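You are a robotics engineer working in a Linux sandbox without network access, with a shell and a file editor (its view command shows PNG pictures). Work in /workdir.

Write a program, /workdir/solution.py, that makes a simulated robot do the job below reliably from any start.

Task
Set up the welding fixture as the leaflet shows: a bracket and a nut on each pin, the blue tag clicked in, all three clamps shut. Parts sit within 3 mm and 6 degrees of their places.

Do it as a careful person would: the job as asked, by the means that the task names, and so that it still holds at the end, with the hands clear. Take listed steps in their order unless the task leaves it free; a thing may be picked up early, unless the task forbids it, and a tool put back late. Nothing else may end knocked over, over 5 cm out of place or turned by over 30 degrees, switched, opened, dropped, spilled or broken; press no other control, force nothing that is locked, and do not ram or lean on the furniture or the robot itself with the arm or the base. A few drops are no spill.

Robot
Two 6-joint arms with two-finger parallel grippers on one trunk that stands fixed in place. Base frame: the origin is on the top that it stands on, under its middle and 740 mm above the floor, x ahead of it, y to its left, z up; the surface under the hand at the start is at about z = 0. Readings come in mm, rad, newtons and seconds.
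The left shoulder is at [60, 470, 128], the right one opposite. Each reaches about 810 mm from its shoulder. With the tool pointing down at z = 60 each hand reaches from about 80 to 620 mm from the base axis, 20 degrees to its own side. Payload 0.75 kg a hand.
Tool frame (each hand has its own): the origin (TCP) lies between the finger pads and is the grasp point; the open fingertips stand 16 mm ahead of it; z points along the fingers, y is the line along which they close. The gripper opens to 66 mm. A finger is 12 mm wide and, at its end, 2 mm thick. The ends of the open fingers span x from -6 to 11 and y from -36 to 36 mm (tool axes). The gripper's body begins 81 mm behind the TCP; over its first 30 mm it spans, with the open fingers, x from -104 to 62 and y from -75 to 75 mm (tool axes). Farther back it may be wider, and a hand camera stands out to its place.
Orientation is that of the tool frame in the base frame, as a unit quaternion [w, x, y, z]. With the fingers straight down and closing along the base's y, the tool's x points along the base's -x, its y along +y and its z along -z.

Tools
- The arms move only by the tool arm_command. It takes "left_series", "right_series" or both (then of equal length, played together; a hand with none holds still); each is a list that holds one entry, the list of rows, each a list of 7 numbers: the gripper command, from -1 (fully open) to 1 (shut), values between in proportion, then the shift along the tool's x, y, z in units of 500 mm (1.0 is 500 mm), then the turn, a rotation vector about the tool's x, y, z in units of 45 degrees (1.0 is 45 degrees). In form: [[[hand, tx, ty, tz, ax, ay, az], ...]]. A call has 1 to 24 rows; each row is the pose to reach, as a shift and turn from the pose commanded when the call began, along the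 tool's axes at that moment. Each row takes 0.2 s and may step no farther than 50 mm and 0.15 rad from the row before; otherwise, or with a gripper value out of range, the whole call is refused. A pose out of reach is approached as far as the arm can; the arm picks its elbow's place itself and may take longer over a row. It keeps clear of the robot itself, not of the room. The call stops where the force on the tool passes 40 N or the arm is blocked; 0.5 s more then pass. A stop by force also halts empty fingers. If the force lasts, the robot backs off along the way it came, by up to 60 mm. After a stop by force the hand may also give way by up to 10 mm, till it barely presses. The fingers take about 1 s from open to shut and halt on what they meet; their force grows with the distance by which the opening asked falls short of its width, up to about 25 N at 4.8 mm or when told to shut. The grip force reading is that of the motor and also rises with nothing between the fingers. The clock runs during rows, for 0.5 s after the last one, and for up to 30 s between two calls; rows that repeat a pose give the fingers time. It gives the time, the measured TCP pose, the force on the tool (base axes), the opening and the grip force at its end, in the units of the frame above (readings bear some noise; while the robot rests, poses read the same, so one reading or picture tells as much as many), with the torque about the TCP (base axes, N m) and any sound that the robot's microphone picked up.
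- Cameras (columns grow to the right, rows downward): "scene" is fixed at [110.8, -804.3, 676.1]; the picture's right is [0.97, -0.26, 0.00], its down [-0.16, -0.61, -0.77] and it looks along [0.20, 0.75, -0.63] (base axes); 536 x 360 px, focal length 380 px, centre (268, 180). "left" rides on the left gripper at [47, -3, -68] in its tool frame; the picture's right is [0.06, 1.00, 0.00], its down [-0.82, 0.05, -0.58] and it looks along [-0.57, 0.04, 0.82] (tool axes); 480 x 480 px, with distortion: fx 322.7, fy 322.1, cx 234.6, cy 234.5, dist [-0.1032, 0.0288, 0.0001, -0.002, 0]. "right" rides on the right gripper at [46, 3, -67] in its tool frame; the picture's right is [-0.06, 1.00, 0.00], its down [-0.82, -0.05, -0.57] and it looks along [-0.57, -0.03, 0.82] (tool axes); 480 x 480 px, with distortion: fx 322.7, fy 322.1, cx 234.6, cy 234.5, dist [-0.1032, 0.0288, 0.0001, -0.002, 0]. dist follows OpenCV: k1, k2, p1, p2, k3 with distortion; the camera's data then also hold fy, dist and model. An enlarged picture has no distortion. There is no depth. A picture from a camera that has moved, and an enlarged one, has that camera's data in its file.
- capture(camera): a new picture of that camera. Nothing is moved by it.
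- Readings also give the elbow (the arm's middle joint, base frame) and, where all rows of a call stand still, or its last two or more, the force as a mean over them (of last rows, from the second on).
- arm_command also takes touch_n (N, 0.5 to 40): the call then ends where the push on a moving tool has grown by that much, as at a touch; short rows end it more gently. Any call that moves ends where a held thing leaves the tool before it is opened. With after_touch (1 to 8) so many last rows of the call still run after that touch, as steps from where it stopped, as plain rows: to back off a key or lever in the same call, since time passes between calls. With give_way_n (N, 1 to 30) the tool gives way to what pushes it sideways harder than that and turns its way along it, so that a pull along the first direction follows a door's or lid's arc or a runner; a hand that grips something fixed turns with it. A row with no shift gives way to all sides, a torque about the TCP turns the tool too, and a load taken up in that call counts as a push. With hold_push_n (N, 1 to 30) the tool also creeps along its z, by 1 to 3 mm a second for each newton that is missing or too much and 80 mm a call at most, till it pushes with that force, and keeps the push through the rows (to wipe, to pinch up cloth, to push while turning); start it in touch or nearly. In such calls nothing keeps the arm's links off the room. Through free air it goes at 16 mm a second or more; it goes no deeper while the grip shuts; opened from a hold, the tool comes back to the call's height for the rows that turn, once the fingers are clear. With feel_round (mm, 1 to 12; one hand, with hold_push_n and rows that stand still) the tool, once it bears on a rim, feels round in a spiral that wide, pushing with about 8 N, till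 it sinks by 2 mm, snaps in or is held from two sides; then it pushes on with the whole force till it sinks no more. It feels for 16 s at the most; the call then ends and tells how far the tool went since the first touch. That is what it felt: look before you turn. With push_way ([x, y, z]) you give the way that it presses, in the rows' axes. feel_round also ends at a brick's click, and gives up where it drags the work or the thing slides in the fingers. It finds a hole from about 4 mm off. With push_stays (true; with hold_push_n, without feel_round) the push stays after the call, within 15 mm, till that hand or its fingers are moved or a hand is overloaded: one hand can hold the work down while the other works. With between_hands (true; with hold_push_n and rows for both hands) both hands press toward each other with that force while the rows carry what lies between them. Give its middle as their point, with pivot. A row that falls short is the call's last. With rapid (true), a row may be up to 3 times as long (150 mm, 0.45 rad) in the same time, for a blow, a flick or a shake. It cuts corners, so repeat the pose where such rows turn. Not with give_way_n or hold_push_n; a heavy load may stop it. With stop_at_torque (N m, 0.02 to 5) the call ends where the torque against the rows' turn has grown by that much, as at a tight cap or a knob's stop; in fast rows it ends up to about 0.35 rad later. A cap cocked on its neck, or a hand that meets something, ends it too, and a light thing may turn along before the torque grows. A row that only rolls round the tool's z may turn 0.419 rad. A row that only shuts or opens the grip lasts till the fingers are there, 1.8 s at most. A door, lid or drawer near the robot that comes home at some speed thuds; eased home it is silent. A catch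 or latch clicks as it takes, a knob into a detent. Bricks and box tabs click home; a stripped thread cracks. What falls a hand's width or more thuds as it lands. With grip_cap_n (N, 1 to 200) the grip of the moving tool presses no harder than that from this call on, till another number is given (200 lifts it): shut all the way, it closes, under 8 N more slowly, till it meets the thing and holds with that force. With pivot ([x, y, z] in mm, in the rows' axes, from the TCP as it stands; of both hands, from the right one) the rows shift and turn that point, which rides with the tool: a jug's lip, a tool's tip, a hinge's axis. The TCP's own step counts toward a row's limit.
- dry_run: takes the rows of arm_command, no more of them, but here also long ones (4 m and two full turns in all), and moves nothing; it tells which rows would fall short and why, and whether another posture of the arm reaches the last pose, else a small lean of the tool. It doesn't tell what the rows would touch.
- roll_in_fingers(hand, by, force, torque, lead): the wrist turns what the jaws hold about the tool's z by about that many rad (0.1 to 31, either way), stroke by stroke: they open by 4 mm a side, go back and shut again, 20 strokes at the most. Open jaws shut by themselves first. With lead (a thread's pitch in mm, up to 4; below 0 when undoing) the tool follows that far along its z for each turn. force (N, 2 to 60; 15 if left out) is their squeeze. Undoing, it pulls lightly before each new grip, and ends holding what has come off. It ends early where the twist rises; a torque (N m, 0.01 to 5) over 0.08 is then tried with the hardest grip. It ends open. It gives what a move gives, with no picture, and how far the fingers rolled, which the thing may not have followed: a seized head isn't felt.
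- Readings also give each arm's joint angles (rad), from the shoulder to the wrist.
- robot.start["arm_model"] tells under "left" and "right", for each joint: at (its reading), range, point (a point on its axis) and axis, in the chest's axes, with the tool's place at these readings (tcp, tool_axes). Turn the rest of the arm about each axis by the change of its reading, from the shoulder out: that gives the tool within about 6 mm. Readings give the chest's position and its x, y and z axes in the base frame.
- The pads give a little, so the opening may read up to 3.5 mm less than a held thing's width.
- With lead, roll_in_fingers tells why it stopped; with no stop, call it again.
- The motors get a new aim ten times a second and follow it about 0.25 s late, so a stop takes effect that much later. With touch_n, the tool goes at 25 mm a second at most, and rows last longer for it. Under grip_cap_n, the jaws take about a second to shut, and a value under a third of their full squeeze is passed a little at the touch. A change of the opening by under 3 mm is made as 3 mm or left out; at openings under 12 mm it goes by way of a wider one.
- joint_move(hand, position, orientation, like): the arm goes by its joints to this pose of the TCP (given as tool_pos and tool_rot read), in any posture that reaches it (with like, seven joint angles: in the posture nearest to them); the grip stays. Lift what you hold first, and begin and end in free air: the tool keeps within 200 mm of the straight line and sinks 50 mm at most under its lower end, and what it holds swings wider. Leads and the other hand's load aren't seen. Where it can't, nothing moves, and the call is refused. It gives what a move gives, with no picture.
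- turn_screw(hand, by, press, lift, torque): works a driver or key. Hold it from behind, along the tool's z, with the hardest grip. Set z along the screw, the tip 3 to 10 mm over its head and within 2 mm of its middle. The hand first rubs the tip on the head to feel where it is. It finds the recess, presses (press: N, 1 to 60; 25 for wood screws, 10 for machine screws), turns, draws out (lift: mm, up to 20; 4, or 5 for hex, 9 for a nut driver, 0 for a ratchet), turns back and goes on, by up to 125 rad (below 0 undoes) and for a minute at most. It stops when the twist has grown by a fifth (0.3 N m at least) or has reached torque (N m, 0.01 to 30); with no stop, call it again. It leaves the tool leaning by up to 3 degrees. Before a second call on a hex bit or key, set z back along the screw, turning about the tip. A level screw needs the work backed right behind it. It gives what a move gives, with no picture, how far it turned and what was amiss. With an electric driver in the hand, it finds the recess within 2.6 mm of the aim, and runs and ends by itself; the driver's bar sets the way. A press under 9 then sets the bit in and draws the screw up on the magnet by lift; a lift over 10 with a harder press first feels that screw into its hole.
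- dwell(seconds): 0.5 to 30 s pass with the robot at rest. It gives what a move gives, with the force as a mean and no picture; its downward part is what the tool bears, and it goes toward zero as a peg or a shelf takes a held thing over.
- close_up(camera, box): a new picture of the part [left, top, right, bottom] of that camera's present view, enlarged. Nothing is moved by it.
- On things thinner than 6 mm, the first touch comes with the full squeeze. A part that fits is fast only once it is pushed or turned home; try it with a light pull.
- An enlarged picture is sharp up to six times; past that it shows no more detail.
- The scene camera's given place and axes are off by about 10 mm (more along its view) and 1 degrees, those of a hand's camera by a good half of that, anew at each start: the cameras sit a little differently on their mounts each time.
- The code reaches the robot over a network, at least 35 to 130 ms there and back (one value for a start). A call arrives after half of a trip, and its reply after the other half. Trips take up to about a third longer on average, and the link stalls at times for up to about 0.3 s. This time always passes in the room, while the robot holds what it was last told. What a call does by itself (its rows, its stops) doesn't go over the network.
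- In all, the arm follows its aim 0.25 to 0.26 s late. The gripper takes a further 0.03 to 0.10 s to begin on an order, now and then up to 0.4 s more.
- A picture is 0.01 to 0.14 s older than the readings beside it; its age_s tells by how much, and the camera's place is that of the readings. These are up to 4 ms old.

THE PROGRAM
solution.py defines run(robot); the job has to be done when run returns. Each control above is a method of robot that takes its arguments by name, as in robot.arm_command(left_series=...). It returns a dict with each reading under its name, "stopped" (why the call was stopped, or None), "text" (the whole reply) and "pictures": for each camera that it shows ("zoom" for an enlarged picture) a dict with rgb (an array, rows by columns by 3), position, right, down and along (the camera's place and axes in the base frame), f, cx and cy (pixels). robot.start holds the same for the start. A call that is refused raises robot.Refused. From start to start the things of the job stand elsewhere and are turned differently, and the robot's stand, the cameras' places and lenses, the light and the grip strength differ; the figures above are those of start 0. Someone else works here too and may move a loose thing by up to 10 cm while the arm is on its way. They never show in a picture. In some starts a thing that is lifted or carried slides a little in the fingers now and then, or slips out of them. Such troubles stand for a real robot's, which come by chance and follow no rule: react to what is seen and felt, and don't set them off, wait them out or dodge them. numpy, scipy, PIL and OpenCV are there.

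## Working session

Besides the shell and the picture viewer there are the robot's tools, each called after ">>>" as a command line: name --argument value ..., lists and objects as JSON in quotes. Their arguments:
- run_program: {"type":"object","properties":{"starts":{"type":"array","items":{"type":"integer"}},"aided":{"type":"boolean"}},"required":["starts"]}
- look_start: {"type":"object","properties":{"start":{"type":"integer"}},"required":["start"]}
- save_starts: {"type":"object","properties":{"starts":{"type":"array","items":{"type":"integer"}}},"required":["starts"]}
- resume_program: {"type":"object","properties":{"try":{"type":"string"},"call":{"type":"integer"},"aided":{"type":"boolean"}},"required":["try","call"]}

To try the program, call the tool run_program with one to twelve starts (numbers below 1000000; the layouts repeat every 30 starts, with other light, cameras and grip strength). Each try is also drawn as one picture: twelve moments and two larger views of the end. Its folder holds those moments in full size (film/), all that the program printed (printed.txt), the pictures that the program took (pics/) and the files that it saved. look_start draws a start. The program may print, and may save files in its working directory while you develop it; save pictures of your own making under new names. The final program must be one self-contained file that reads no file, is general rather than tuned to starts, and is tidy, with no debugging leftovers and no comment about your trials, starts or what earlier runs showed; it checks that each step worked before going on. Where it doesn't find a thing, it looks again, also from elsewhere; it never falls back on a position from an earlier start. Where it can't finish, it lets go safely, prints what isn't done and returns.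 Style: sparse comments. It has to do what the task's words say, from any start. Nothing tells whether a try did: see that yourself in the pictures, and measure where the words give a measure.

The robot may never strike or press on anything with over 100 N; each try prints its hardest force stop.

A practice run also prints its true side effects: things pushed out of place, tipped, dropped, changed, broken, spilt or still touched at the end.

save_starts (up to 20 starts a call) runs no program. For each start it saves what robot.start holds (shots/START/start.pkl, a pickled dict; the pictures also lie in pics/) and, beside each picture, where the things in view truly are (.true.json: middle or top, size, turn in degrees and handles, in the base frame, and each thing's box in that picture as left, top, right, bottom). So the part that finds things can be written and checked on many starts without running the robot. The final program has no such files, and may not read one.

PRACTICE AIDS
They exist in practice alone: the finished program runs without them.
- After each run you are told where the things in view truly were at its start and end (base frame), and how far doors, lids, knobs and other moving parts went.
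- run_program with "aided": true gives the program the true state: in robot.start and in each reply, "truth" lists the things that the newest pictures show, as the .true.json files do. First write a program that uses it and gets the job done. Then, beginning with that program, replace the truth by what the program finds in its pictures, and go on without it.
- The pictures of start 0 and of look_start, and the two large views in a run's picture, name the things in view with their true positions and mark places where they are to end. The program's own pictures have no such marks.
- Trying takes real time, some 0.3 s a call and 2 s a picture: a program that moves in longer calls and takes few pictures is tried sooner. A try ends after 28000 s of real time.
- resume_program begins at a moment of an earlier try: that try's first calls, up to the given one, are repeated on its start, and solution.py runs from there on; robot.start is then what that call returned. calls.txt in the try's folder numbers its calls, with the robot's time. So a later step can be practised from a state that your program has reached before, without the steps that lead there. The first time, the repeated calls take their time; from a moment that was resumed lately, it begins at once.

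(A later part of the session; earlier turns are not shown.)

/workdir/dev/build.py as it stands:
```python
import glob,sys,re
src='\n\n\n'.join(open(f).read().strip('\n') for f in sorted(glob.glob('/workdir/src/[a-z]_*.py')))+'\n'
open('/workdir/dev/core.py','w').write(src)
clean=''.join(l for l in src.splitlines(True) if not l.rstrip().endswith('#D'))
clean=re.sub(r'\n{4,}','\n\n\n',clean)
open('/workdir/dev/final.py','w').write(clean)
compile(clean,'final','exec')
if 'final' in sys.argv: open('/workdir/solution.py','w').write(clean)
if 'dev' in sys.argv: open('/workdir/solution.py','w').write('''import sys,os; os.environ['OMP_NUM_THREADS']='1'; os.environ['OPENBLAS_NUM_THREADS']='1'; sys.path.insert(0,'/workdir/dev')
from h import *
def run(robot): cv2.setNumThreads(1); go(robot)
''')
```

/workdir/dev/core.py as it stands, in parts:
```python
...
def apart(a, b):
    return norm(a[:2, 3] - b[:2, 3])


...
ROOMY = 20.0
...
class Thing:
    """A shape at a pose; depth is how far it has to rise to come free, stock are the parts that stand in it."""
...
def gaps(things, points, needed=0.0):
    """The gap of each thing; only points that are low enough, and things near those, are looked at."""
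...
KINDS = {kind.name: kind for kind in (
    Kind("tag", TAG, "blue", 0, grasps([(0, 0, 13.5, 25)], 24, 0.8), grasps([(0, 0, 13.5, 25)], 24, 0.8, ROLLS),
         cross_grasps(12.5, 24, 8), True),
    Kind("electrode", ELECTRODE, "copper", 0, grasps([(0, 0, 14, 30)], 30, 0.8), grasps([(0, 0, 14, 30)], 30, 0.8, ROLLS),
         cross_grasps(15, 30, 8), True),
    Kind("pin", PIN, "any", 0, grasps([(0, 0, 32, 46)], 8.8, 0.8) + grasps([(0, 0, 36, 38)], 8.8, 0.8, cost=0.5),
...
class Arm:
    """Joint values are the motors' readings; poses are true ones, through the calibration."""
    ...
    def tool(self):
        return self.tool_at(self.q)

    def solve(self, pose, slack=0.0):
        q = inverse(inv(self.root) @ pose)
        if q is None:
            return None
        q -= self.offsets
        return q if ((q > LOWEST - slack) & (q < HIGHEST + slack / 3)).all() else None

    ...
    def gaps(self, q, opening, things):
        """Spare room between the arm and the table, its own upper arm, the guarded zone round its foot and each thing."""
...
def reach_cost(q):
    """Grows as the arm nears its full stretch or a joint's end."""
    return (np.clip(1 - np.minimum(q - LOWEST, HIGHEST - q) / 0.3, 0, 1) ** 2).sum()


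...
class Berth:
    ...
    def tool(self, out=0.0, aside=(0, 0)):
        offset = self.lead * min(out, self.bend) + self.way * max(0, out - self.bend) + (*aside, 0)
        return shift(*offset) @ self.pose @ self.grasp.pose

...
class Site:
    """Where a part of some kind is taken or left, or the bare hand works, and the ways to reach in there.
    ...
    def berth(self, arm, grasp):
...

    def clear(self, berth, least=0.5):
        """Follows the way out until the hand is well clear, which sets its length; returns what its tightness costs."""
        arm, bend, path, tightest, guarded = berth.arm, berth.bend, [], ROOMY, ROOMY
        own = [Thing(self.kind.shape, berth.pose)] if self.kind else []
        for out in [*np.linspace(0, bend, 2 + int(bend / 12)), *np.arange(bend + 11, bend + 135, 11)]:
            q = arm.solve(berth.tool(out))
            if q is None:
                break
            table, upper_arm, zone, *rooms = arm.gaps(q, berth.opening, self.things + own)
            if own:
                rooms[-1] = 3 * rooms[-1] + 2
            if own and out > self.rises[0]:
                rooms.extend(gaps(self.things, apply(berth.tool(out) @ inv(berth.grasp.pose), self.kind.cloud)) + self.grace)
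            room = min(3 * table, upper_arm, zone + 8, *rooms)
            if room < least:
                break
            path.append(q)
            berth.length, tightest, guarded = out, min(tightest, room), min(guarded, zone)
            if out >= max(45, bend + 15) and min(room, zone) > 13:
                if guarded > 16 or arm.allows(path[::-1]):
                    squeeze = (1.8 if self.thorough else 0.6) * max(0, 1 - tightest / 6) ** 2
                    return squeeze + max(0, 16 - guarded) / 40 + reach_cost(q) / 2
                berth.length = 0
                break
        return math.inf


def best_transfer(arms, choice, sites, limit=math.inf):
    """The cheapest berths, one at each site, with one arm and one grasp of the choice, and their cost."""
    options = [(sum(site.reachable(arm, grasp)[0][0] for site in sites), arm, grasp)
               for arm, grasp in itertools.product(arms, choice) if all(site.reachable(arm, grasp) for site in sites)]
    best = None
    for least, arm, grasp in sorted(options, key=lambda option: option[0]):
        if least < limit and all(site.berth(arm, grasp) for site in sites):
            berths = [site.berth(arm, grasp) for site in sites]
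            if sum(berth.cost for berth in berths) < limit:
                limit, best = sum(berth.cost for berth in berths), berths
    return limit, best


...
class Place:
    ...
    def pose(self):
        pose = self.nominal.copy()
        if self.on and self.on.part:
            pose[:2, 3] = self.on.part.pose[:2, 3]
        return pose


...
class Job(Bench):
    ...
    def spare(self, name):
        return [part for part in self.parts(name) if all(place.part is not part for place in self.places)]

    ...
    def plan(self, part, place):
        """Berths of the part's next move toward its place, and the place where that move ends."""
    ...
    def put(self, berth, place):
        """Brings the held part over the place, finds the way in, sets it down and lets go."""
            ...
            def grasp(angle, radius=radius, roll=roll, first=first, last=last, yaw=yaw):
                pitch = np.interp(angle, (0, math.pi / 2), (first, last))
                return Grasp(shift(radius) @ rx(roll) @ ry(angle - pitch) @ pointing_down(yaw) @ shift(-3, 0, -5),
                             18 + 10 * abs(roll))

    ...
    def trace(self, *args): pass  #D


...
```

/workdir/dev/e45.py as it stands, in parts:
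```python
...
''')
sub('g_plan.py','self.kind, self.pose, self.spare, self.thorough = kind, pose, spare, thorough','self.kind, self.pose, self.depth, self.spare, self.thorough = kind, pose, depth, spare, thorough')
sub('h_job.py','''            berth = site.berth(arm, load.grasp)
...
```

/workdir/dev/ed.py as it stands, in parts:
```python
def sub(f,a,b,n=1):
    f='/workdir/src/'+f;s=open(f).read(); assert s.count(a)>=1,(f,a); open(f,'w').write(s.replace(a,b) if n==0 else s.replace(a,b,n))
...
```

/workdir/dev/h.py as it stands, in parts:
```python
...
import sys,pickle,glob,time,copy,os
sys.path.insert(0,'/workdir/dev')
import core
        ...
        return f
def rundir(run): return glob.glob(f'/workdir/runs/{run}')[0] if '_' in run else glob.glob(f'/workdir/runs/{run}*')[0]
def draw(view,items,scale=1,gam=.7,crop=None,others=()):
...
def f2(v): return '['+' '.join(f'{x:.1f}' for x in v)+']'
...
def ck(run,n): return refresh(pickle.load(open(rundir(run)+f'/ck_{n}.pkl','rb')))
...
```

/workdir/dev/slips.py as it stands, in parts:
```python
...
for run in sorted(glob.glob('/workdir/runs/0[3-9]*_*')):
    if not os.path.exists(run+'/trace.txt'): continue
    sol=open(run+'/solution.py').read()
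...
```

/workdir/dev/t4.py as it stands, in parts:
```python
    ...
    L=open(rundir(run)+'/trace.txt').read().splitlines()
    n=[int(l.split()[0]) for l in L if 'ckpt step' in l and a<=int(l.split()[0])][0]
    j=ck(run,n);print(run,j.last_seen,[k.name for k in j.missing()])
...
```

```bash
cd /workdir/dev; cp core.py /tmp/core_old.py; python3 - <<'E'
from ed import *
sub('g_plan.py','''        arm, bend, path, tightest, guarded = berth.arm, berth.bend, [], ROOMY, ROOMY
''','''        arm, bend, path, tightest, guarded, passing = berth.arm, berth.bend, [], ROOMY, ROOMY, ROOMY
''')
sub('g_plan.py','''            if own:
                rooms[-1] = 3 * rooms[-1] + 2
''','''            if own:
                passing = min(passing, rooms[-1] if out > bend else ROOMY)
                rooms[-1] = 3 * rooms[-1] + 2
''')
sub('g_plan.py','''                    return squeeze + max(0, 16 - guarded) / 40 + reach_cost(q) / 2
''','''                    return squeeze + max(0, 4 - passing) / 8 + max(0, 16 - guarded) / 40 + reach_cost(q) / 2
''')
E
python3 build.py; cat > /tmp/k3.py <<'E'
import sys,os; os.environ['OMP_NUM_THREADS']='1'; os.environ['OPENBLAS_NUM_THREADS']='1'; sys.path.insert(0,'/workdir/dev')
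from h import *
import importlib.util,inspect,textwrap
src=open('/tmp/core_old.py').read()
a=src.index('    def clear(self, berth, least=0.5):');b=src.index('def best_transfer')
ns=dict(vars(core));exec(textwrap.dedent(src[a:b]),ns);old,new=ns['clear'],Site.clear
Arm.allows=lambda s,p:True
core.print=lambda *a:None
runs=[os.path.basename(p) for pat in sys.argv[1:] for p in sorted(glob.glob('/workdir/runs/'+pat))]
def brush(b,kind):
    own=[Thing(kind.shape,b.pose)]
    return min(b.arm.gaps(b.arm.solve(b.tool(o)),b.opening,own)[-1] for o in np.arange(b.bend+5,min(b.length,b.bend+45),3))
t0=time.time();cnt=0
for run in runs:
    L=open(rundir(run)+'/trace.txt').read().splitlines();n=None
    for l in L:
        w=l.split()
        if 'ckpt step' in l: n=int(w[0])
        if len(w)>2 and w[1]=='move' and w[2] in('bracket','block') and time.time()-t0<240:
            j=ck(run,n);kind=KINDS[w[2]]
            if any(a.load for a in j.arms): continue
            empty=[p for p in j.places if p.kind is kind and not p.part]
            if j.errand and j.errand[0] in j.loose: part,place=j.errand
            else: part,place=max(zip(sorted(j.spare(w[2]),key=lambda p:p.pose[1,3]),empty),key=lambda pair:apart(pair[0].pose,pair[1].pose))
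            out=[];cnt+=1
            for f in (old,new):
                Site.clear=f
                try: pick,put,goal=j.plan(part,place)
                except Failed as e: out.append(str(e));continue
                g=brush(pick,kind)
                out.append(f'{pick.arm.side[0]} direct={goal is place} cost {pick.cost+put.cost:.2f} gap {g:.1f} bend {pick.bend:.0f} way {f2(pick.way)} lean {math.degrees(math.acos(-pick.grasp.pose[2,2])):.0f}')
                if g>=3.9 and f is old: break
            if len(out)>1: print(run,n,w[2],'\n   old',out[0],'\n   new',out[1],flush=True)
print('plans',cnt)
E
(python3 /tmp/k3.py '066*' '059*' > /tmp/o1 2>&1 &  python3 /tmp/k3.py '061*' > /tmp/o2 2>&1; wait); cat /tmp/o1 /tmp/o2
```

```text
066_start1005 541 bracket 
   old l direct=False cost 0.40 gap 2.2 bend 3 way [-0.5 -0.1 0.8] lean 9 
   new l direct=False cost 0.40 gap 4.2 bend 3 way [-0.3 -0.3 0.9] lean 9
059_start124 424 block 
   old r direct=False cost 2.54 gap 2.4 bend 3 way [0.0 0.0 1.0] lean 134 
   new r direct=False cost 2.77 gap 2.4 bend 3 way [0.0 0.0 1.0] lean 134
059_start125 351 block 
   old r direct=True cost 1.00 gap 3.9 bend 3 way [0.1 0.4 0.9] lean 24 
   new r direct=True cost 1.00 gap 3.9 bend 3 way [0.1 0.4 0.9] lean 24
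059_start126 442 bracket 
   old l direct=True cost 0.80 gap 0.7 bend 3 way [0.1 0.7 0.7] lean 17 
   new l direct=True cost 1.03 gap 3.4 bend 3 way [0.1 0.7 0.7] lean 17
059_start126 470 bracket 
   old l direct=True cost 1.03 gap 3.8 bend 3 way [0.3 0.1 1.0] lean 17 
   new l direct=True cost 1.03 gap 3.8 bend 3 way [0.3 0.1 1.0] lean 17
059_start128 627 bracket 
   old r direct=True cost 0.68 gap 3.4 bend 3 way [0.0 0.0 1.0] lean 9 
   new r direct=True cost 0.71 gap 4.6 bend 3 way [0.0 0.0 1.0] lean 17
059_start135 567 bracket 
   old l direct=False cost 0.39 gap 2.2 bend 3 way [-0.5 -0.1 0.8] lean 9 
   new l direct=False cost 0.42 gap 4.2 bend 3 way [-0.3 -0.3 0.9] lean 9
plans 100
061_start139 342 block 
   old r direct=True cost 1.51 gap 3.9 bend 3 way [0.0 0.0 1.0] lean 29 
   new r direct=True cost 1.51 gap 3.9 bend 3 way [0.0 0.0 1.0] lean 29
061_start139 368 block 
   old r direct=True cost 1.13 gap 3.9 bend 3 way [-0.2 0.3 0.9] lean 24 
   new r direct=True cost 1.13 gap 3.9 bend 3 way [-0.2 0.3 0.9] lean 24
061_start141 417 block 
   old r direct=False cost 2.52 gap 2.4 bend 3 way [0.0 0.0 1.0] lean 134 
   new r direct=False cost 2.81 gap 2.6 bend 3 way [0.0 0.0 1.0] lean 144
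061_start143 464 block 
   old r direct=True cost 1.34 gap 3.9 bend 3 way [0.3 0.3 0.9] lean 24 
   new r direct=True cost 1.34 gap 3.9 bend 3 way [0.3 0.3 0.9] lean 24
061_start143 575 block 
   old r direct=True cost 1.27 gap 3.9 bend 3 way [-0.0 -0.4 0.9] lean 24 
   new r direct=True cost 1.27 gap 3.9 bend 3 way [-0.0 -0.4 0.9] lean 24
061_start145 308 block 
   old r direct=True cost 1.54 gap 3.9 bend 3 way [-0.1 0.4 0.9] lean 24 
   new r direct=True cost 1.54 gap 3.9 bend 3 way [-0.1 0.4 0.9] lean 24
061_start145 497 block 
   old r direct=False cost 2.54 gap 2.4 bend 3 way [0.0 0.0 1.0] lean 134 
   new r direct=False cost 2.77 gap 2.4 bend 3 way [0.0 0.0 1.0] lean 134
061_start147 352 block 
   old r direct=True cost 1.80 gap 3.9 bend 3 way [0.0 0.0 1.0] lean 24 
   new r direct=True cost 1.80 gap 3.9 bend 3 way [0.0 0.0 1.0] lean 24
plans 92
```

```bash
cd /workdir/dev; python3 build.py final; python3 names.py final.py; cmp final.py ../solution.py && echo built
```

```text
unused globals ['__doc__', 'run']
attrs never read []
attrs never set []
long lines [] lines 2061
built
```

>>> run_program --starts '[1005,1012,1013,1014,1015,1016,1017,1018,1019,1020,1021,1022]'

```text
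start 1005: the program ran to its end; ended at 399 s after 148 calls; force stops 0; side effects: none; picture: runs/067_start1005/film.png
truly, at the start (base frame, mm): copper electrode middle [137.0, -191.0, 15.0], turned 147.0 degrees; black locating pin middle [243.0, -247.0, 31.0], turned -83.0 degrees; white rest block middle [223.0, -422.0, 21.0], turned -1.0 degrees; bracket blank middle [90.0, 280.0, 17.0], turned -139.0 degrees; copper electrode middle [435.0, -251.0, 15.0], turned 12.0 degrees; black locating pin middle [302.0, -240.0, 31.0], turned -83.0 degrees; white rest block middle [585.0, -334.0, 21.0], turned -2.0 degrees; bracket blank middle [327.0, 290.0, 17.0], turned -88.0 degrees; weld nut middle [298.0, -204.0, 24.0], turned -83.0 degrees; copper electrode middle [165.0, -359.0, 15.0], turned 32.0 degrees; black locating pin middle [362.0, -232.0, 31.0], turned -83.0 degrees; white rest block middle [376.0, -360.0, 21.0], turned -69.0 degrees; bracket blank middle [480.0, 365.0, 17.0], turned -173.0 degrees; weld nut middle [358.0, -197.0, 24.0], turned -83.0 degrees; pin and nut holder middle [300.0, -222.0, 13.0], turned -83.0 degrees; right red clamp middle [454.0, -100.0, 79.0], turned to 90.0 degrees (shut 0.0, open 90.0)
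truly, at the end (base frame, mm): copper electrode middle [137.0, -191.0, 15.0], turned 147.0 degrees; black locating pin middle [243.0, -247.0, 31.0], turned -83.0 degrees; white rest block middle [223.0, -422.0, 21.0], turned -1.0 degrees; bracket blank middle [90.0, 280.0, 17.0], turned -139.0 degrees; weld nut middle [239.0, -211.0, 24.0], turned -83.0 degrees; copper electrode middle [435.0, -251.0, 15.0], turned 12.0 degrees; black locating pin middle [302.0, -240.0, 31.0], turned -83.0 degrees; white rest block middle [585.0, -334.0, 21.0], turned -2.0 degrees; bracket blank middle [327.0, 290.0, 17.0], turned -88.0 degrees; weld nut middle [298.0, -204.0, 24.0], turned -83.0 degrees; copper electrode middle [165.0, -359.0, 15.0], turned 32.0 degrees; black locating pin middle [362.0, -232.0, 31.0], turned -83.0 degrees; white rest block middle [376.0, -360.0, 21.0], turned -69.0 degrees; bracket blank middle [480.0, 365.0, 17.0], turned -173.0 degrees; weld nut middle [358.0, -197.0, 24.0], turned -83.0 degrees; blue data tag middle [489.0, -9.0, 13.0], turned -135.0 degrees
truly, parts that move: right red clamp turns from 0 (shut) to 90 (open) degrees: 90 at the start, 90 to 90 on the way, 90 at the end; left red clamp turns from 0 (shut) to 90 (open) degrees: 90 at the start, 90 to 90 on the way, 90 at the end; middle red clamp turns from 0 (shut) to 90 (open) degrees: 90 at the start, 90 to 90 on the way, 90 at the end
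trouble: the tag is not where it was
trouble: no hand can bring the tag to its place
trouble: no hand can bring the tag to its place
trouble: no hand can bring the tag to its place
trouble: no hand can bring the tag to its place
trouble: no hand can bring the tag to its place
trouble: no hand can bring the tag to its place
trouble: no hand can bring the tag to its place
trouble: no hand can bring the tag to its place
Giving up: no hand can bring the tag to its place
Not done: 1 x tag into its place, 3 x electrode into its place, 3 x pin into its place, 3 x block into its place, 3 x bracket into its place, 3 x nut into its place, 3 x clamp shut, 1 x tag clicked in

start 1012: the program ran to its end; ended at 1228 s after 714 calls; force stops 0; side effects: none; picture: runs/067_start1012/film.png
truly, at the start (base frame, mm): copper electrode middle [125.0, -86.0, 15.0], turned 136.0 degrees; black locating pin middle [225.0, -239.0, 31.0], turned -119.0 degrees; white rest block middle [600.0, -300.0, 21.0], turned -24.0 degrees; bracket blank middle [160.0, 235.0, 17.0], turned -2.0 degrees; weld nut middle [243.0, -207.0, 24.0], turned -119.0 degrees; copper electrode middle [288.0, -462.0, 15.0], turned -106.0 degrees; black locating pin middle [278.0, -268.0, 31.0], turned -119.0 degrees; white rest block middle [154.0, -259.0, 21.0], turned 95.0 degrees; bracket blank middle [379.0, 360.0, 17.0], turned -173.0 degrees; weld nut middle [295.0, -237.0, 24.0], turned -119.0 degrees; copper electrode middle [494.0, -273.0, 15.0], turned -8.0 degrees; black locating pin middle [330.0, -298.0, 31.0], turned -119.0 degrees; white rest block middle [366.0, -461.0, 21.0], turned -60.0 degrees; bracket blank middle [474.0, 206.0, 17.0], turned -67.0 degrees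; weld nut middle [348.0, -266.0, 24.0], turned -119.0 degrees; blue data tag middle [522.0, -13.0, 13.0], turned 117.0 degrees
truly, at the end (base frame, mm): black locating pin middle [295.0, 99.0, 35.0], turned -106.0 degrees; white rest block middle [370.0, 0.0, 29.0], turned 90.0 degrees; bracket blank middle [309.0, -1.0, 55.0], turned 180.0 degrees; weld nut middle [293.0, 99.0, 45.0], turned 153.0 degrees; black locating pin middle [295.0, 0.0, 35.0], turned -107.0 degrees; white rest block middle [370.0, 100.0, 29.0], turned -90.0 degrees; bracket blank middle [309.0, 99.0, 55.0], turned -178.0 degrees; weld nut middle [295.0, 0.0, 45.0], turned -90.0 degrees; black locating pin middle [295.0, -99.0, 35.0], turned -90.0 degrees; white rest block middle [370.0, -99.0, 29.0], turned -90.0 degrees; bracket blank middle [309.0, -98.0, 55.0], turned -180.0 degrees; weld nut middle [296.0, -98.0, 45.0], turned -89.0 degrees; blue data tag middle [233.0, -50.0, 21.0], turned -46.0 degrees; middle red clamp middle [414.0, 0.0, 93.0], turned to 0.0 degrees (shut 0.0, open 90.0); left red clamp middle [414.0, 100.0, 93.0], turned to 0.0 degrees (shut 0.0, open 90.0); right red clamp middle [414.0, -100.0, 93.0], turned to -0.0 degrees (shut 0.0, open 90.0)
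truly, parts that move: right red clamp turns from 0 (shut) to 90 (open) degrees: 90 at the start, -0 to 90 on the way, -0 at the end; left red clamp turns from 0 (shut) to 90 (open) degrees: 90 at the start, 0 to 90 on the way, 0 at the end; middle red clamp turns from 0 (shut) to 90 (open) degrees: 90 at the start, 0 to 90 on the way, 0 at the end
trouble: stopped in row 8 (right hand): the held thing left the tool; the commanded pose is now the measured one
trouble: stopped in row 7 (right hand): the held thing left the tool; the commanded pose is now the measured one
trouble: stopped in row 6 (left hand): the held thing left the tool; the commanded pose is now the measured one
The fixture is set up.

start 1013: the program ran to its end; ended at 1249 s after 1040 calls; force stops 0; side effects: none; picture: runs/067_start1013/film.png
truly, at the start (base frame, mm): copper electrode middle [172.0, -385.0, 15.0], turned -90.0 degrees; black locating pin middle [240.0, -269.0, 31.0], turned -80.0 degrees; white rest block middle [42.0, -326.0, 21.0], turned -139.0 degrees; bracket blank middle [194.0, 298.0, 17.0], turned 115.0 degrees; weld nut middle [234.0, -234.0, 24.0], turned -80.0 degrees; copper electrode middle [370.0, -88.0, 15.0], turned 102.0 degrees; black locating pin middle [299.0, -259.0, 31.0], turned -80.0 degrees; white rest block middle [230.0, -526.0, 21.0], turned 85.0 degrees; bracket blank middle [0.0, 186.0, 17.0], turned -139.0 degrees; weld nut middle [293.0, -224.0, 24.0], turned -80.0 degrees; copper electrode middle [-23.0, -111.0, 15.0], turned 37.0 degrees; black locating pin middle [358.0, -249.0, 31.0], turned -80.0 degrees; white rest block middle [276.0, -338.0, 21.0], turned 10.0 degrees; bracket blank middle [439.0,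 355.0, 17.0], turned 44.0 degrees; blue data tag middle [377.0, -359.0, 13.0], turned 71.0 degrees; pin and nut holder middle [296.0, -241.0, 13.0], turned -80.0 degrees
truly, at the end (base frame, mm): black locating pin middle [196.0, -100.0, 35.0], turned -60.0 degrees; white rest block middle [270.0, 100.0, 29.0], turned 90.0 degrees; bracket blank middle [210.0, -1.0, 55.0], turned 180.0 degrees; weld nut middle [196.0, -99.0, 45.0], turned -90.0 degrees; black locating pin middle [196.0, 0.0, 35.0], turned -45.0 degrees; white rest block middle [271.0, -101.0, 29.0], turned -90.0 degrees; bracket blank middle [211.0, -101.0, 55.0], turned 179.0 degrees; weld nut middle [196.0, 1.0, 45.0], turned -90.0 degrees; black locating pin middle [196.0, 101.0, 35.0], turned -44.0 degrees; white rest block middle [270.0, 0.0, 29.0], turned -90.0 degrees; bracket blank middle [211.0, 101.0, 55.0], turned 180.0 degrees; weld nut middle [195.0, 102.0, 45.0], turned -150.0 degrees; blue data tag middle [133.0, -50.0, 21.0], turned 131.0 degrees; middle red clamp middle [314.0, 0.0, 93.0], turned to 0.0 degrees (shut 0.0, open 90.0); left red clamp middle [314.0, 100.0, 93.0], turned to 0.0 degrees (shut 0.0, open 90.0); right red clamp middle [314.0, -100.0, 93.0], turned to 0.1 degrees (shut 0.0, open 90.0)
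truly, parts that move: right red clamp turns from 0 (shut) to 90 (open) degrees: 90 at the start, 0 to 90 on the way, 0.1 at the end; middle red clamp turns from 0 (shut) to 90 (open) degrees: 90 at the start, 0 to 90 on the way, 0 at the end; left red clamp turns from 0 (shut) to 90 (open) degrees: 90 at the start, -0 to 90 on the way, 0 at the end
trouble: a pose is out of reach
The fixture is set up.

start 1014: the program ran to its end; ended at 1147 s after 640 calls; force stops 0; side effects: none; picture: runs/067_start1014/film.png
truly, at the start (base frame, mm): copper electrode middle [397.0, -200.0, 15.0], turned 53.0 degrees; black locating pin middle [190.0, -184.0, 31.0], turned -91.0 degrees; white rest block middle [35.0, -255.0, 21.0], turned -67.0 degrees; bracket blank middle [79.0, 263.0, 17.0], turned -73.0 degrees; weld nut middle [191.0, -148.0, 24.0], turned -91.0 degrees; copper electrode middle [475.0, -283.0, 15.0], turned 56.0 degrees; black locating pin middle [250.0, -185.0, 31.0], turned -91.0 degrees; white rest block middle [436.0, -119.0, 21.0], turned -87.0 degrees; bracket blank middle [303.0, 322.0, 17.0], turned -106.0 degrees; weld nut middle [251.0, -149.0, 24.0], turned -91.0 degrees; copper electrode middle [324.0, -245.0, 15.0], turned 67.0 degrees; black locating pin middle [310.0, -186.0, 31.0], turned -91.0 degrees; white rest block middle [393.0, -348.0, 21.0], turned 21.0 degrees; bracket blank middle [553.0, 347.0, 17.0], turned -38.0 degrees; weld nut middle [311.0, -150.0, 24.0], turned -91.0 degrees; blue data tag middle [291.0, -352.0, 13.0], turned -143.0 degrees
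truly, at the end (base frame, mm): black locating pin middle [245.0, 150.0, 35.0], turned -120.0 degrees; white rest block middle [320.0, 51.0, 29.0], turned 90.0 degrees; bracket blank middle [261.0, -49.0, 55.0], turned 180.0 degrees; weld nut middle [245.0, 149.0, 45.0], turned -150.0 degrees; black locating pin middle [245.0, 51.0, 35.0], turned 17.0 degrees; white rest block middle [320.0, 151.0, 29.0], turned -90.0 degrees; bracket blank middle [260.0, 51.0, 55.0], turned 180.0 degrees; weld nut middle [245.0, 51.0, 45.0], turned -91.0 degrees; black locating pin middle [246.0, -49.0, 35.0], turned -60.0 degrees; white rest block middle [320.0, -50.0, 29.0], turned -90.0 degrees; bracket blank middle [260.0, 150.0, 55.0], turned 180.0 degrees; weld nut middle [247.0, -49.0, 45.0], turned -30.0 degrees; blue data tag middle [183.0, 0.0, 21.0], turned -99.0 degrees; middle red clamp middle [364.0, 50.0, 93.0], turned to -0.0 degrees (shut 0.0, open 90.0); left red clamp middle [364.0, 150.0, 93.0], turned to 0.0 degrees (shut 0.0, open 90.0); right red clamp middle [364.0, -50.0, 93.0], turned to 0.0 degrees (shut 0.0, open 90.0)
truly, parts that move: middle red clamp turns from 0 (shut) to 90 (open) degrees: -0 at the start, -0 to -0 on the way, -0 at the end; left red clamp turns from 0 (shut) to 90 (open) degrees: 0 at the start, 0 to 0 on the way, 0 at the end; right red clamp turns from 0 (shut) to 90 (open) degrees: 0 at the start, 0 to 0 on the way, 0 at the end
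The fixture is set up.

start 1015: the program ran to its end; ended at 1302 s after 984 calls; force stops 0; side effects: none; picture: runs/067_start1015/film.png
truly, at the start (base frame, mm): copper electrode middle [568.0, -353.0, 15.0], turned 52.0 degrees; black locating pin middle [272.0, -246.0, 31.0], turned -92.0 degrees; white rest block middle [239.0, -478.0, 21.0], turned 92.0 degrees; bracket blank middle [165.0, 329.0, 17.0], turned 0.0 degrees; copper electrode middle [488.0, -209.0, 15.0], turned -111.0 degrees; black locating pin middle [332.0, -248.0, 31.0], turned -92.0 degrees; white rest block middle [179.0, -381.0, 21.0], turned 102.0 degrees; bracket blank middle [386.0, 312.0, 17.0], turned -85.0 degrees; weld nut middle [333.0, -212.0, 24.0], turned -92.0 degrees; copper electrode middle [448.0, -326.0, 15.0], turned 154.0 degrees; black locating pin middle [392.0, -250.0, 31.0], turned -92.0 degrees; white rest block middle [325.0, -488.0, 21.0], turned 45.0 degrees; bracket blank middle [529.0, 320.0, 17.0], turned 52.0 degrees; weld nut middle [393.0, -214.0, 24.0], turned -92.0 degrees; blue data tag middle [178.0, -299.0, 13.0], turned 24.0 degrees; pin and nut holder middle [332.0, -230.0, 13.0], turned -92.0 degrees
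truly, at the end (base frame, mm): black locating pin middle [295.0, 101.0, 35.0], turned -75.0 degrees; white rest block middle [371.0, 0.0, 29.0], turned 90.0 degrees; bracket blank middle [309.0, 1.0, 55.0], turned 180.0 degrees; weld nut middle [295.0, 100.0, 45.0], turned -90.0 degrees; black locating pin middle [295.0, 1.0, 35.0], turned -75.0 degrees; white rest block middle [369.0, 100.0, 29.0], turned -90.0 degrees; bracket blank middle [309.0, -99.0, 55.0], turned 179.0 degrees; weld nut middle [295.0, 2.0, 45.0], turned -90.0 degrees; black locating pin middle [295.0, -99.0, 35.0], turned -61.0 degrees; white rest block middle [370.0, -99.0, 29.0], turned -90.0 degrees; bracket blank middle [309.0, 100.0, 55.0], turned -180.0 degrees; weld nut middle [295.0, -98.0, 45.0], turned -90.0 degrees; blue data tag middle [233.0, -50.0, 21.0], turned 40.0 degrees; middle red clamp middle [414.0, 0.0, 93.0], turned to 0.0 degrees (shut 0.0, open 90.0); left red clamp middle [414.0, 100.0, 93.0], turned to 0.1 degrees (shut 0.0, open 90.0); right red clamp middle [414.0, -100.0, 93.0], turned to -0.0 degrees (shut 0.0, open 90.0)
truly, parts that move: right red clamp turns from 0 (shut) to 90 (open) degrees: 90 at the start, -0 to 90 on the way, -0 at the end; middle red clamp turns from 0 (shut) to 90 (open) degrees: 90 at the start, 0 to 90 on the way, 0 at the end; left red clamp turns from 0 (shut) to 90 (open) degrees: 90 at the start, 0.1 to 90 on the way, 0.1 at the end
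The fixture is set up.

start 1016: the program ran to its end; ended at 1303 s after 928 calls; force stops 0; side effects: none; picture: runs/067_start1016/film.png
truly, at the start (base frame, mm): copper electrode middle [225.0, -311.0, 15.0], turned -14.0 degrees; black locating pin middle [160.0, -240.0, 31.0], turned -70.0 degrees; white rest block middle [283.0, -327.0, 21.0], turned -69.0 degrees; bracket blank middle [152.0, 291.0, 17.0], turned -46.0 degrees; weld nut middle [148.0, -206.0, 24.0], turned -70.0 degrees; copper electrode middle [219.0, -385.0, 15.0], turned 31.0 degrees; black locating pin middle [217.0, -219.0, 31.0], turned -70.0 degrees; white rest block middle [495.0, -189.0, 21.0], turned 65.0 degrees; bracket blank middle [361.0, 371.0, 17.0], turned -95.0 degrees; weld nut middle [204.0, -185.0, 24.0], turned -70.0 degrees; copper electrode middle [153.0, -342.0, 15.0], turned 11.0 degrees; black locating pin middle [273.0, -198.0, 31.0], turned -70.0 degrees; white rest block middle [442.0, -274.0, 21.0], turned -169.0 degrees; bracket blank middle [491.0, 217.0, 17.0], turned -97.0 degrees; weld nut middle [261.0, -165.0, 24.0], turned -70.0 degrees; blue data tag middle [405.0, -188.0, 13.0], turned 1.0 degrees
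truly, at the end (base frame, mm): black locating pin middle [296.0, -50.0, 35.0], turned -75.0 degrees; white rest block middle [370.0, -50.0, 29.0], turned 90.0 degrees; bracket blank middle [309.0, 51.0, 55.0], turned 180.0 degrees; weld nut middle [296.0, -49.0, 45.0], turned -90.0 degrees; black locating pin middle [295.0, 51.0, 35.0], turned -60.0 degrees; white rest block middle [370.0, 151.0, 29.0], turned 90.0 degrees; bracket blank middle [308.0, 151.0, 55.0], turned 180.0 degrees; weld nut middle [296.0, 52.0, 45.0], turned -30.0 degrees; black locating pin middle [294.0, 150.0, 35.0], turned -179.0 degrees; white rest block middle [370.0, 51.0, 29.0], turned 90.0 degrees; bracket blank middle [311.0, -50.0, 55.0], turned 179.0 degrees; weld nut middle [294.0, 149.0, 45.0], turned -90.0 degrees; blue data tag middle [233.0, 0.0, 21.0], turned 32.0 degrees; middle red clamp middle [414.0, 50.0, 93.0], turned to -0.0 degrees (shut 0.0, open 90.0); left red clamp middle [414.0, 150.0, 93.0], turned to 0.0 degrees (shut 0.0, open 90.0); right red clamp middle [414.0, -50.0, 93.0], turned to 0.2 degrees (shut 0.0, open 90.0)
truly, parts that move: middle red clamp turns from 0 (shut) to 90 (open) degrees: -0 at the start, -0 to -0 on the way, -0 at the end; left red clamp turns from 0 (shut) to 90 (open) degrees: 0 at the start, 0 to 0 on the way, 0 at the end; right red clamp turns from 0 (shut) to 90 (open) degrees: 0.2 at the start, 0.2 to 0.2 on the way, 0.2 at the end
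trouble: the electrode is not where it was
The fixture is set up.

start 1017: the program ran to its end; ended at 1288 s after 754 calls; force stops 0; side effects: none; picture: runs/067_start1017/film.png
truly, at the start (base frame, mm): copper electrode middle [497.0, -169.0, 15.0], turned -23.0 degrees; white rest block middle [450.0, -333.0, 21.0], turned -4.0 degrees; bracket blank middle [107.0, 247.0, 17.0], turned 123.0 degrees; copper electrode middle [126.0, -161.0, 15.0], turned 119.0 degrees; black locating pin middle [268.0, -291.0, 31.0], turned -106.0 degrees; white rest block middle [219.0, -522.0, 21.0], turned -106.0 degrees; bracket blank middle [332.0, 325.0, 17.0], turned -65.0 degrees; weld nut middle [278.0, -257.0, 24.0], turned -106.0 degrees; copper electrode middle [59.0, -260.0, 15.0], turned -59.0 degrees; black locating pin middle [326.0, -308.0, 31.0], turned -106.0 degrees; white rest block middle [403.0, -467.0, 21.0], turned 47.0 degrees; bracket blank middle [510.0, 292.0, 17.0], turned 166.0 degrees; weld nut middle [335.0, -273.0, 24.0], turned -106.0 degrees; blue data tag middle [504.0, 84.0, 13.0], turned -132.0 degrees; middle red clamp middle [454.0, 0.0, 79.0], turned to 90.0 degrees (shut 0.0, open 90.0); left red clamp middle [454.0, 100.0, 79.0], turned to 90.0 degrees (shut 0.0, open 90.0)
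truly, at the end (base frame, mm): black locating pin middle [295.0, 101.0, 35.0], turned -90.0 degrees; white rest block middle [370.0, 100.0, 29.0], turned -90.0 degrees; bracket blank middle [310.0, -100.0, 55.0], turned 180.0 degrees; weld nut middle [296.0, 101.0, 45.0], turned -90.0 degrees; black locating pin middle [295.0, 1.0, 35.0], turned -90.0 degrees; white rest block middle [370.0, -100.0, 29.0], turned -90.0 degrees; bracket blank middle [310.0, 101.0, 55.0], turned 179.0 degrees; weld nut middle [295.0, 1.0, 45.0], turned -90.0 degrees; black locating pin middle [295.0, -100.0, 35.0], turned -75.0 degrees; white rest block middle [370.0, 1.0, 29.0], turned -90.0 degrees; bracket blank middle [309.0, 1.0, 55.0], turned 180.0 degrees; weld nut middle [295.0, -100.0, 45.0], turned -90.0 degrees; blue data tag middle [233.0, -50.0, 21.0], turned 160.0 degrees; middle red clamp middle [414.0, 0.0, 93.0], turned to -0.0 degrees (shut 0.0, open 90.0); left red clamp middle [414.0, 100.0, 93.0], turned to -0.0 degrees (shut 0.0, open 90.0); right red clamp middle [414.0, -100.0, 93.0], turned to 0.1 degrees (shut 0.0, open 90.0)
truly, parts that move: middle red clamp turns from 0 (shut) to 90 (open) degrees: 90 at the start, -0 to 90 on the way, -0 at the end; left red clamp turns from 0 (shut) to 90 (open) degrees: 90 at the start, -0 to 90 on the way, -0 at the end; right red clamp turns from 0 (shut) to 90 (open) degrees: 90 at the start, 0.1 to 90 on the way, 0.1 at the end
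The fixture is set up.

start 1018: the program ran to its end; ended at 1211 s after 799 calls; force stops 0; side effects: none; picture: runs/067_start1018/film.png
truly, at the start (base frame, mm): copper electrode middle [499.0, -195.0, 15.0], turned -14.0 degrees; black locating pin middle [179.0, -145.0, 31.0], turned -88.0 degrees; white rest block middle [369.0, -271.0, 21.0], turned 96.0 degrees; bracket blank middle [319.0, 373.0, 17.0], turned -123.0 degrees; copper electrode middle [99.0, 11.0, 15.0], turned -70.0 degrees; black locating pin middle [239.0, -143.0, 31.0], turned -88.0 degrees; white rest block middle [441.0, -119.0, 21.0], turned 12.0 degrees; bracket blank middle [90.0, 262.0, 17.0], turned 86.0 degrees; weld nut middle [238.0, -107.0, 24.0], turned -88.0 degrees; copper electrode middle [369.0, -141.0, 15.0], turned -88.0 degrees; black locating pin middle [299.0, -142.0, 31.0], turned -88.0 degrees; white rest block middle [164.0, -344.0, 21.0], turned -67.0 degrees; bracket blank middle [592.0, 352.0, 17.0], turned 12.0 degrees; weld nut middle [298.0, -106.0, 24.0], turned -88.0 degrees; blue data tag middle [435.0, -220.0, 13.0], turned -51.0 degrees; right red clamp middle [454.0, 0.0, 79.0], turned to 90.0 degrees (shut 0.0, open 90.0)
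truly, at the end (base frame, mm): black locating pin middle [295.0, 0.0, 35.0], turned -104.0 degrees; white rest block middle [370.0, 100.0, 29.0], turned -90.0 degrees; bracket blank middle [310.0, 199.0, 55.0], turned -180.0 degrees; weld nut middle [295.0, 0.0, 45.0], turned -90.0 degrees; black locating pin middle [295.0, 100.0, 35.0], turned -90.0 degrees; white rest block middle [370.0, 200.0, 29.0], turned 90.0 degrees; bracket blank middle [309.0, 0.0, 55.0], turned 179.0 degrees; weld nut middle [295.0, 100.0, 45.0], turned -150.0 degrees; black locating pin middle [295.0, 199.0, 35.0], turned -30.0 degrees; white rest block middle [370.0, 0.0, 29.0], turned 90.0 degrees; bracket blank middle [310.0, 101.0, 55.0], turned 180.0 degrees; weld nut middle [295.0, 198.0, 45.0], turned -150.0 degrees; blue data tag middle [233.0, 50.0, 21.0], turned -5.0 degrees; middle red clamp middle [414.0, 100.0, 93.0], turned to -0.0 degrees (shut 0.0, open 90.0); left red clamp middle [414.0, 200.0, 93.0], turned to 0.0 degrees (shut 0.0, open 90.0); right red clamp middle [414.0, 0.0, 93.0], turned to -0.0 degrees (shut 0.0, open 90.0)
truly, parts that move: right red clamp turns from 0 (shut) to 90 (open) degrees: 90 at the start, -0 to 90 on the way, -0 at the end; left red clamp turns from 0 (shut) to 90 (open) degrees: 90 at the start, 0 to 90 on the way, 0 at the end; middle red clamp turns from 0 (shut) to 90 (open) degrees: 90 at the start, -0 to 90 on the way, -0 at the end
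The fixture is set up.

start 1019: the program ran to its end; ended at 1229 s after 775 calls; force stops 0; side effects: none; picture: runs/067_start1019/film.png
truly, at the start (base frame, mm): copper electrode middle [283.0, -323.0, 15.0], turned 101.0 degrees; black locating pin middle [230.0, -149.0, 31.0], turned -96.0 degrees; white rest block middle [350.0, -321.0, 21.0], turned 73.0 degrees; bracket blank middle [71.0, 178.0, 17.0], turned -118.0 degrees; weld nut middle [234.0, -113.0, 24.0], turned -96.0 degrees; copper electrode middle [508.0, -294.0, 15.0], turned -165.0 degrees; black locating pin middle [289.0, -156.0, 31.0], turned -96.0 degrees; white rest block middle [575.0, -260.0, 21.0], turned -71.0 degrees; bracket blank middle [251.0, 451.0, 17.0], turned -84.0 degrees; weld nut middle [294.0, -120.0, 24.0], turned -96.0 degrees; copper electrode middle [271.0, -227.0, 15.0], turned 105.0 degrees; black locating pin middle [349.0, -162.0, 31.0], turned -96.0 degrees; white rest block middle [483.0, -156.0, 21.0], turned -28.0 degrees; bracket blank middle [460.0, 447.0, 17.0], turned -81.0 degrees; weld nut middle [353.0, -127.0, 24.0], turned -96.0 degrees; blue data tag middle [46.0, -98.0, 13.0], turned 34.0 degrees
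truly, at the end (base frame, mm): black locating pin middle [295.0, 200.0, 35.0], turned -49.0 degrees; white rest block middle [370.0, 1.0, 29.0], turned -90.0 degrees; bracket blank middle [311.0, 2.0, 55.0], turned -180.0 degrees; weld nut middle [295.0, 200.0, 45.0], turned -29.0 degrees; black locating pin middle [294.0, 100.0, 35.0], turned -75.0 degrees; white rest block middle [370.0, 101.0, 29.0], turned -90.0 degrees; bracket blank middle [310.0, 200.0, 55.0], turned 179.0 degrees; weld nut middle [294.0, 99.0, 45.0], turned -149.0 degrees; black locating pin middle [296.0, 1.0, 35.0], turned -89.0 degrees; white rest block middle [370.0, 200.0, 29.0], turned 90.0 degrees; bracket blank middle [308.0, 101.0, 55.0], turned 180.0 degrees; weld nut middle [296.0, 2.0, 45.0], turned -90.0 degrees; blue data tag middle [233.0, 50.0, 21.0], turned 138.0 degrees; middle red clamp middle [414.0, 100.0, 93.0], turned to -0.0 degrees (shut 0.0, open 90.0); left red clamp middle [414.0, 200.0, 93.0], turned to 0.0 degrees (shut 0.0, open 90.0); right red clamp middle [414.0, 0.0, 93.0], turned to 0.2 degrees (shut 0.0, open 90.0)
truly, parts that move: middle red clamp turns from 0 (shut) to 90 (open) degrees: -0 at the start, -0 to -0 on the way, -0 at the end; left red clamp turns from 0 (shut) to 90 (open) degrees: 0 at the start, 0 to 0 on the way, 0 at the end; right red clamp turns from 0 (shut) to 90 (open) degrees: 0.2 at the start, 0.2 to 0.2 on the way, 0.2 at the end
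The fixture is set up.

start 1020: the program ran to its end; ended at 1186 s after 735 calls; force stops 0; side effects: none; picture: runs/067_start1020/film.png
truly, at the start (base frame, mm): copper electrode middle [330.0, -324.0, 15.0], turned 168.0 degrees; black locating pin middle [260.0, -212.0, 31.0], turned -85.0 degrees; white rest block middle [130.0, -66.0, 21.0], turned 174.0 degrees; bracket blank middle [65.0, 281.0, 17.0], turned -5.0 degrees; weld nut middle [257.0, -176.0, 24.0], turned -85.0 degrees; copper electrode middle [506.0, -18.0, 15.0], turned -39.0 degrees; black locating pin middle [320.0, -206.0, 31.0], turned -85.0 degrees; white rest block middle [172.0, -178.0, 21.0], turned -83.0 degrees; bracket blank middle [349.0, 367.0, 17.0], turned -105.0 degrees; weld nut middle [316.0, -170.0, 24.0], turned -85.0 degrees; copper electrode middle [240.0, -444.0, 15.0], turned -102.0 degrees; black locating pin middle [380.0, -200.0, 31.0], turned -85.0 degrees; white rest block middle [484.0, -268.0, 21.0], turned 106.0 degrees; bracket blank middle [473.0, 296.0, 17.0], turned 103.0 degrees; weld nut middle [376.0, -165.0, 24.0], turned -85.0 degrees; blue data tag middle [442.0, -185.0, 13.0], turned 43.0 degrees
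truly, at the end (base frame, mm): black locating pin middle [295.0, -49.0, 35.0], turned -76.0 degrees; white rest block middle [370.0, 150.0, 29.0], turned 90.0 degrees; bracket blank middle [309.0, -50.0, 55.0], turned 179.0 degrees; weld nut middle [295.0, -48.0, 45.0], turned -90.0 degrees; black locating pin middle [296.0, 51.0, 35.0], turned -60.0 degrees; white rest block middle [370.0, 50.0, 29.0], turned 90.0 degrees; bracket blank middle [310.0, 149.0, 55.0], turned 180.0 degrees; weld nut middle [296.0, 52.0, 45.0], turned 150.0 degrees; black locating pin middle [295.0, 149.0, 35.0], turned -14.0 degrees; white rest block middle [370.0, -50.0, 29.0], turned -90.0 degrees; bracket blank middle [310.0, 50.0, 55.0], turned -180.0 degrees; weld nut middle [295.0, 148.0, 45.0], turned -89.0 degrees; blue data tag middle [233.0, 0.0, 21.0], turned 71.0 degrees; middle red clamp middle [414.0, 50.0, 93.0], turned to 0.0 degrees (shut 0.0, open 90.0); left red clamp middle [414.0, 150.0, 93.0], turned to 0.1 degrees (shut 0.0, open 90.0); right red clamp middle [414.0, -50.0, 93.0], turned to 0.1 degrees (shut 0.0, open 90.0)
truly, parts that move: left red clamp turns from 0 (shut) to 90 (open) degrees: 90 at the start, 0.1 to 90 on the way, 0.1 at the end; middle red clamp turns from 0 (shut) to 90 (open) degrees: 90 at the start, 0 to 90 on the way, 0 at the end; right red clamp turns from 0 (shut) to 90 (open) degrees: 90 at the start, 0.1 to 90 on the way, 0.1 at the end
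The fixture is set up.

start 1021: the program ran to its end; ended at 1352 s after 844 calls; force stops 0; side effects: none; picture: runs/067_start1021/film.png
truly, at the start (base frame, mm): copper electrode middle [376.0, -459.0, 15.0], turned 162.0 degrees; black locating pin middle [324.0, -368.0, 31.0], turned -106.0 degrees; white rest block middle [506.0, -566.0, 21.0], turned 132.0 degrees; bracket blank middle [242.0, 133.0, 17.0], turned -8.0 degrees; weld nut middle [334.0, -333.0, 24.0], turned -106.0 degrees; copper electrode middle [121.0, -268.0, 15.0], turned -176.0 degrees; black locating pin middle [382.0, -385.0, 31.0], turned -106.0 degrees; white rest block middle [118.0, -331.0, 21.0], turned 146.0 degrees; bracket blank middle [225.0, 264.0, 17.0], turned 152.0 degrees; weld nut middle [392.0, -350.0, 24.0], turned -106.0 degrees; copper electrode middle [219.0, -482.0, 15.0], turned 7.0 degrees; black locating pin middle [439.0, -402.0, 31.0], turned -106.0 degrees; white rest block middle [523.0, -446.0, 21.0], turned 86.0 degrees; bracket blank middle [433.0, 203.0, 17.0], turned 70.0 degrees; weld nut middle [449.0, -367.0, 24.0], turned -106.0 degrees; blue data tag middle [524.0, -309.0, 13.0], turned -138.0 degrees
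truly, at the end (base frame, mm): black locating pin middle [294.0, 0.0, 35.0], turned -56.0 degrees; white rest block middle [370.0, -201.0, 29.0], turned -90.0 degrees; bracket blank middle [309.0, -198.0, 55.0], turned 179.0 degrees; weld nut middle [294.0, 1.0, 45.0], turned -90.0 degrees; copper electrode middle [294.0, 0.0, 23.0], turned 168.0 degrees; black locating pin middle [295.0, -99.0, 35.0], turned -60.0 degrees; white rest block middle [370.0, 0.0, 29.0], turned -90.0 degrees; bracket blank middle [309.0, 0.0, 55.0], turned 180.0 degrees; weld nut middle [295.0, -99.0, 45.0], turned -90.0 degrees; black locating pin middle [295.0, -199.0, 35.0], turned -74.0 degrees; white rest block middle [370.0, -100.0, 29.0], turned -90.0 degrees; bracket blank middle [309.0, -100.0, 55.0], turned 179.0 degrees; weld nut middle [295.0, -198.0, 45.0], turned -90.0 degrees; blue data tag middle [233.0, -150.0, 21.0], turned -93.0 degrees; middle red clamp middle [414.0, -100.0, 93.0], turned to -0.0 degrees (shut 0.0, open 90.0); left red clamp middle [414.0, 0.0, 93.0], turned to -0.0 degrees (shut 0.0, open 90.0)
truly, parts that move: middle red clamp turns from 0 (shut) to 90 (open) degrees: 90 at the start, -0 to 90 on the way, -0 at the end; right red clamp turns from 0 (shut) to 90 (open) degrees: 90 at the start, 0 to 90 on the way, 0 at the end; left red clamp turns from 0 (shut) to 90 (open) degrees: 90 at the start, -0 to 90 on the way, -0 at the end
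The fixture is set up.

start 1022: the program ran to its end; ended at 1325 s after 792 calls; force stops 0; side effects: none; picture: runs/067_start1022/film.png
truly, at the start (base frame, mm): copper electrode middle [153.0, -367.0, 15.0], turned -147.0 degrees; black locating pin middle [249.0, -272.0, 31.0], turned -114.0 degrees; white rest block middle [542.0, -411.0, 21.0], turned 10.0 degrees; bracket blank middle [174.0, 325.0, 17.0], turned -101.0 degrees; weld nut middle [263.0, -239.0, 24.0], turned -114.0 degrees; copper electrode middle [266.0, -391.0, 15.0], turned 103.0 degrees; black locating pin middle [304.0, -296.0, 31.0], turned -114.0 degrees; white rest block middle [295.0, -495.0, 21.0], turned 36.0 degrees; bracket blank middle [276.0, 279.0, 17.0], turned -94.0 degrees; weld nut middle [318.0, -263.0, 24.0], turned -114.0 degrees; copper electrode middle [437.0, -257.0, 15.0], turned 67.0 degrees; black locating pin middle [359.0, -320.0, 31.0], turned -114.0 degrees; white rest block middle [153.0, -229.0, 21.0], turned -30.0 degrees; bracket blank middle [522.0, 298.0, 17.0], turned 160.0 degrees; weld nut middle [373.0, -287.0, 24.0], turned -114.0 degrees; blue data tag middle [342.0, -404.0, 13.0], turned -59.0 degrees
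truly, at the end (base frame, mm): black locating pin middle [295.0, 101.0, 35.0], turned -92.0 degrees; white rest block middle [370.0, 0.0, 29.0], turned -90.0 degrees; bracket blank middle [309.0, 101.0, 55.0], turned 180.0 degrees; weld nut middle [295.0, 100.0, 45.0], turned -90.0 degrees; black locating pin middle [295.0, 1.0, 35.0], turned -90.0 degrees; white rest block middle [370.0, -100.0, 29.0], turned -90.0 degrees; bracket blank middle [309.0, -100.0, 55.0], turned 179.0 degrees; weld nut middle [295.0, 1.0, 45.0], turned -90.0 degrees; black locating pin middle [295.0, -99.0, 35.0], turned -75.0 degrees; white rest block middle [371.0, 101.0, 29.0], turned 90.0 degrees; bracket blank middle [309.0, 1.0, 55.0], turned 180.0 degrees; weld nut middle [295.0, -98.0, 45.0], turned -90.0 degrees; blue data tag middle [233.0, -50.0, 21.0], turned -15.0 degrees; middle red clamp middle [414.0, 0.0, 93.0], turned to 0.0 degrees (shut 0.0, open 90.0); left red clamp middle [414.0, 100.0, 93.0], turned to 0.2 degrees (shut 0.0, open 90.0); right red clamp middle [414.0, -100.0, 93.0], turned to 0.1 degrees (shut 0.0, open 90.0)
truly, parts that move: right red clamp turns from 0 (shut) to 90 (open) degrees: 90 at the start, 0.1 to 90 on the way, 0.1 at the end; middle red clamp turns from 0 (shut) to 90 (open) degrees: 90 at the start, 0 to 90 on the way, 0 at the end; left red clamp turns from 0 (shut) to 90 (open) degrees: 90 at the start, 0.2 to 90 on the way, 0.2 at the end
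trouble: the holder is not where it was
trouble: the bracket is not where it was
trouble: the bracket is not where it was
The fixture is set up.
```

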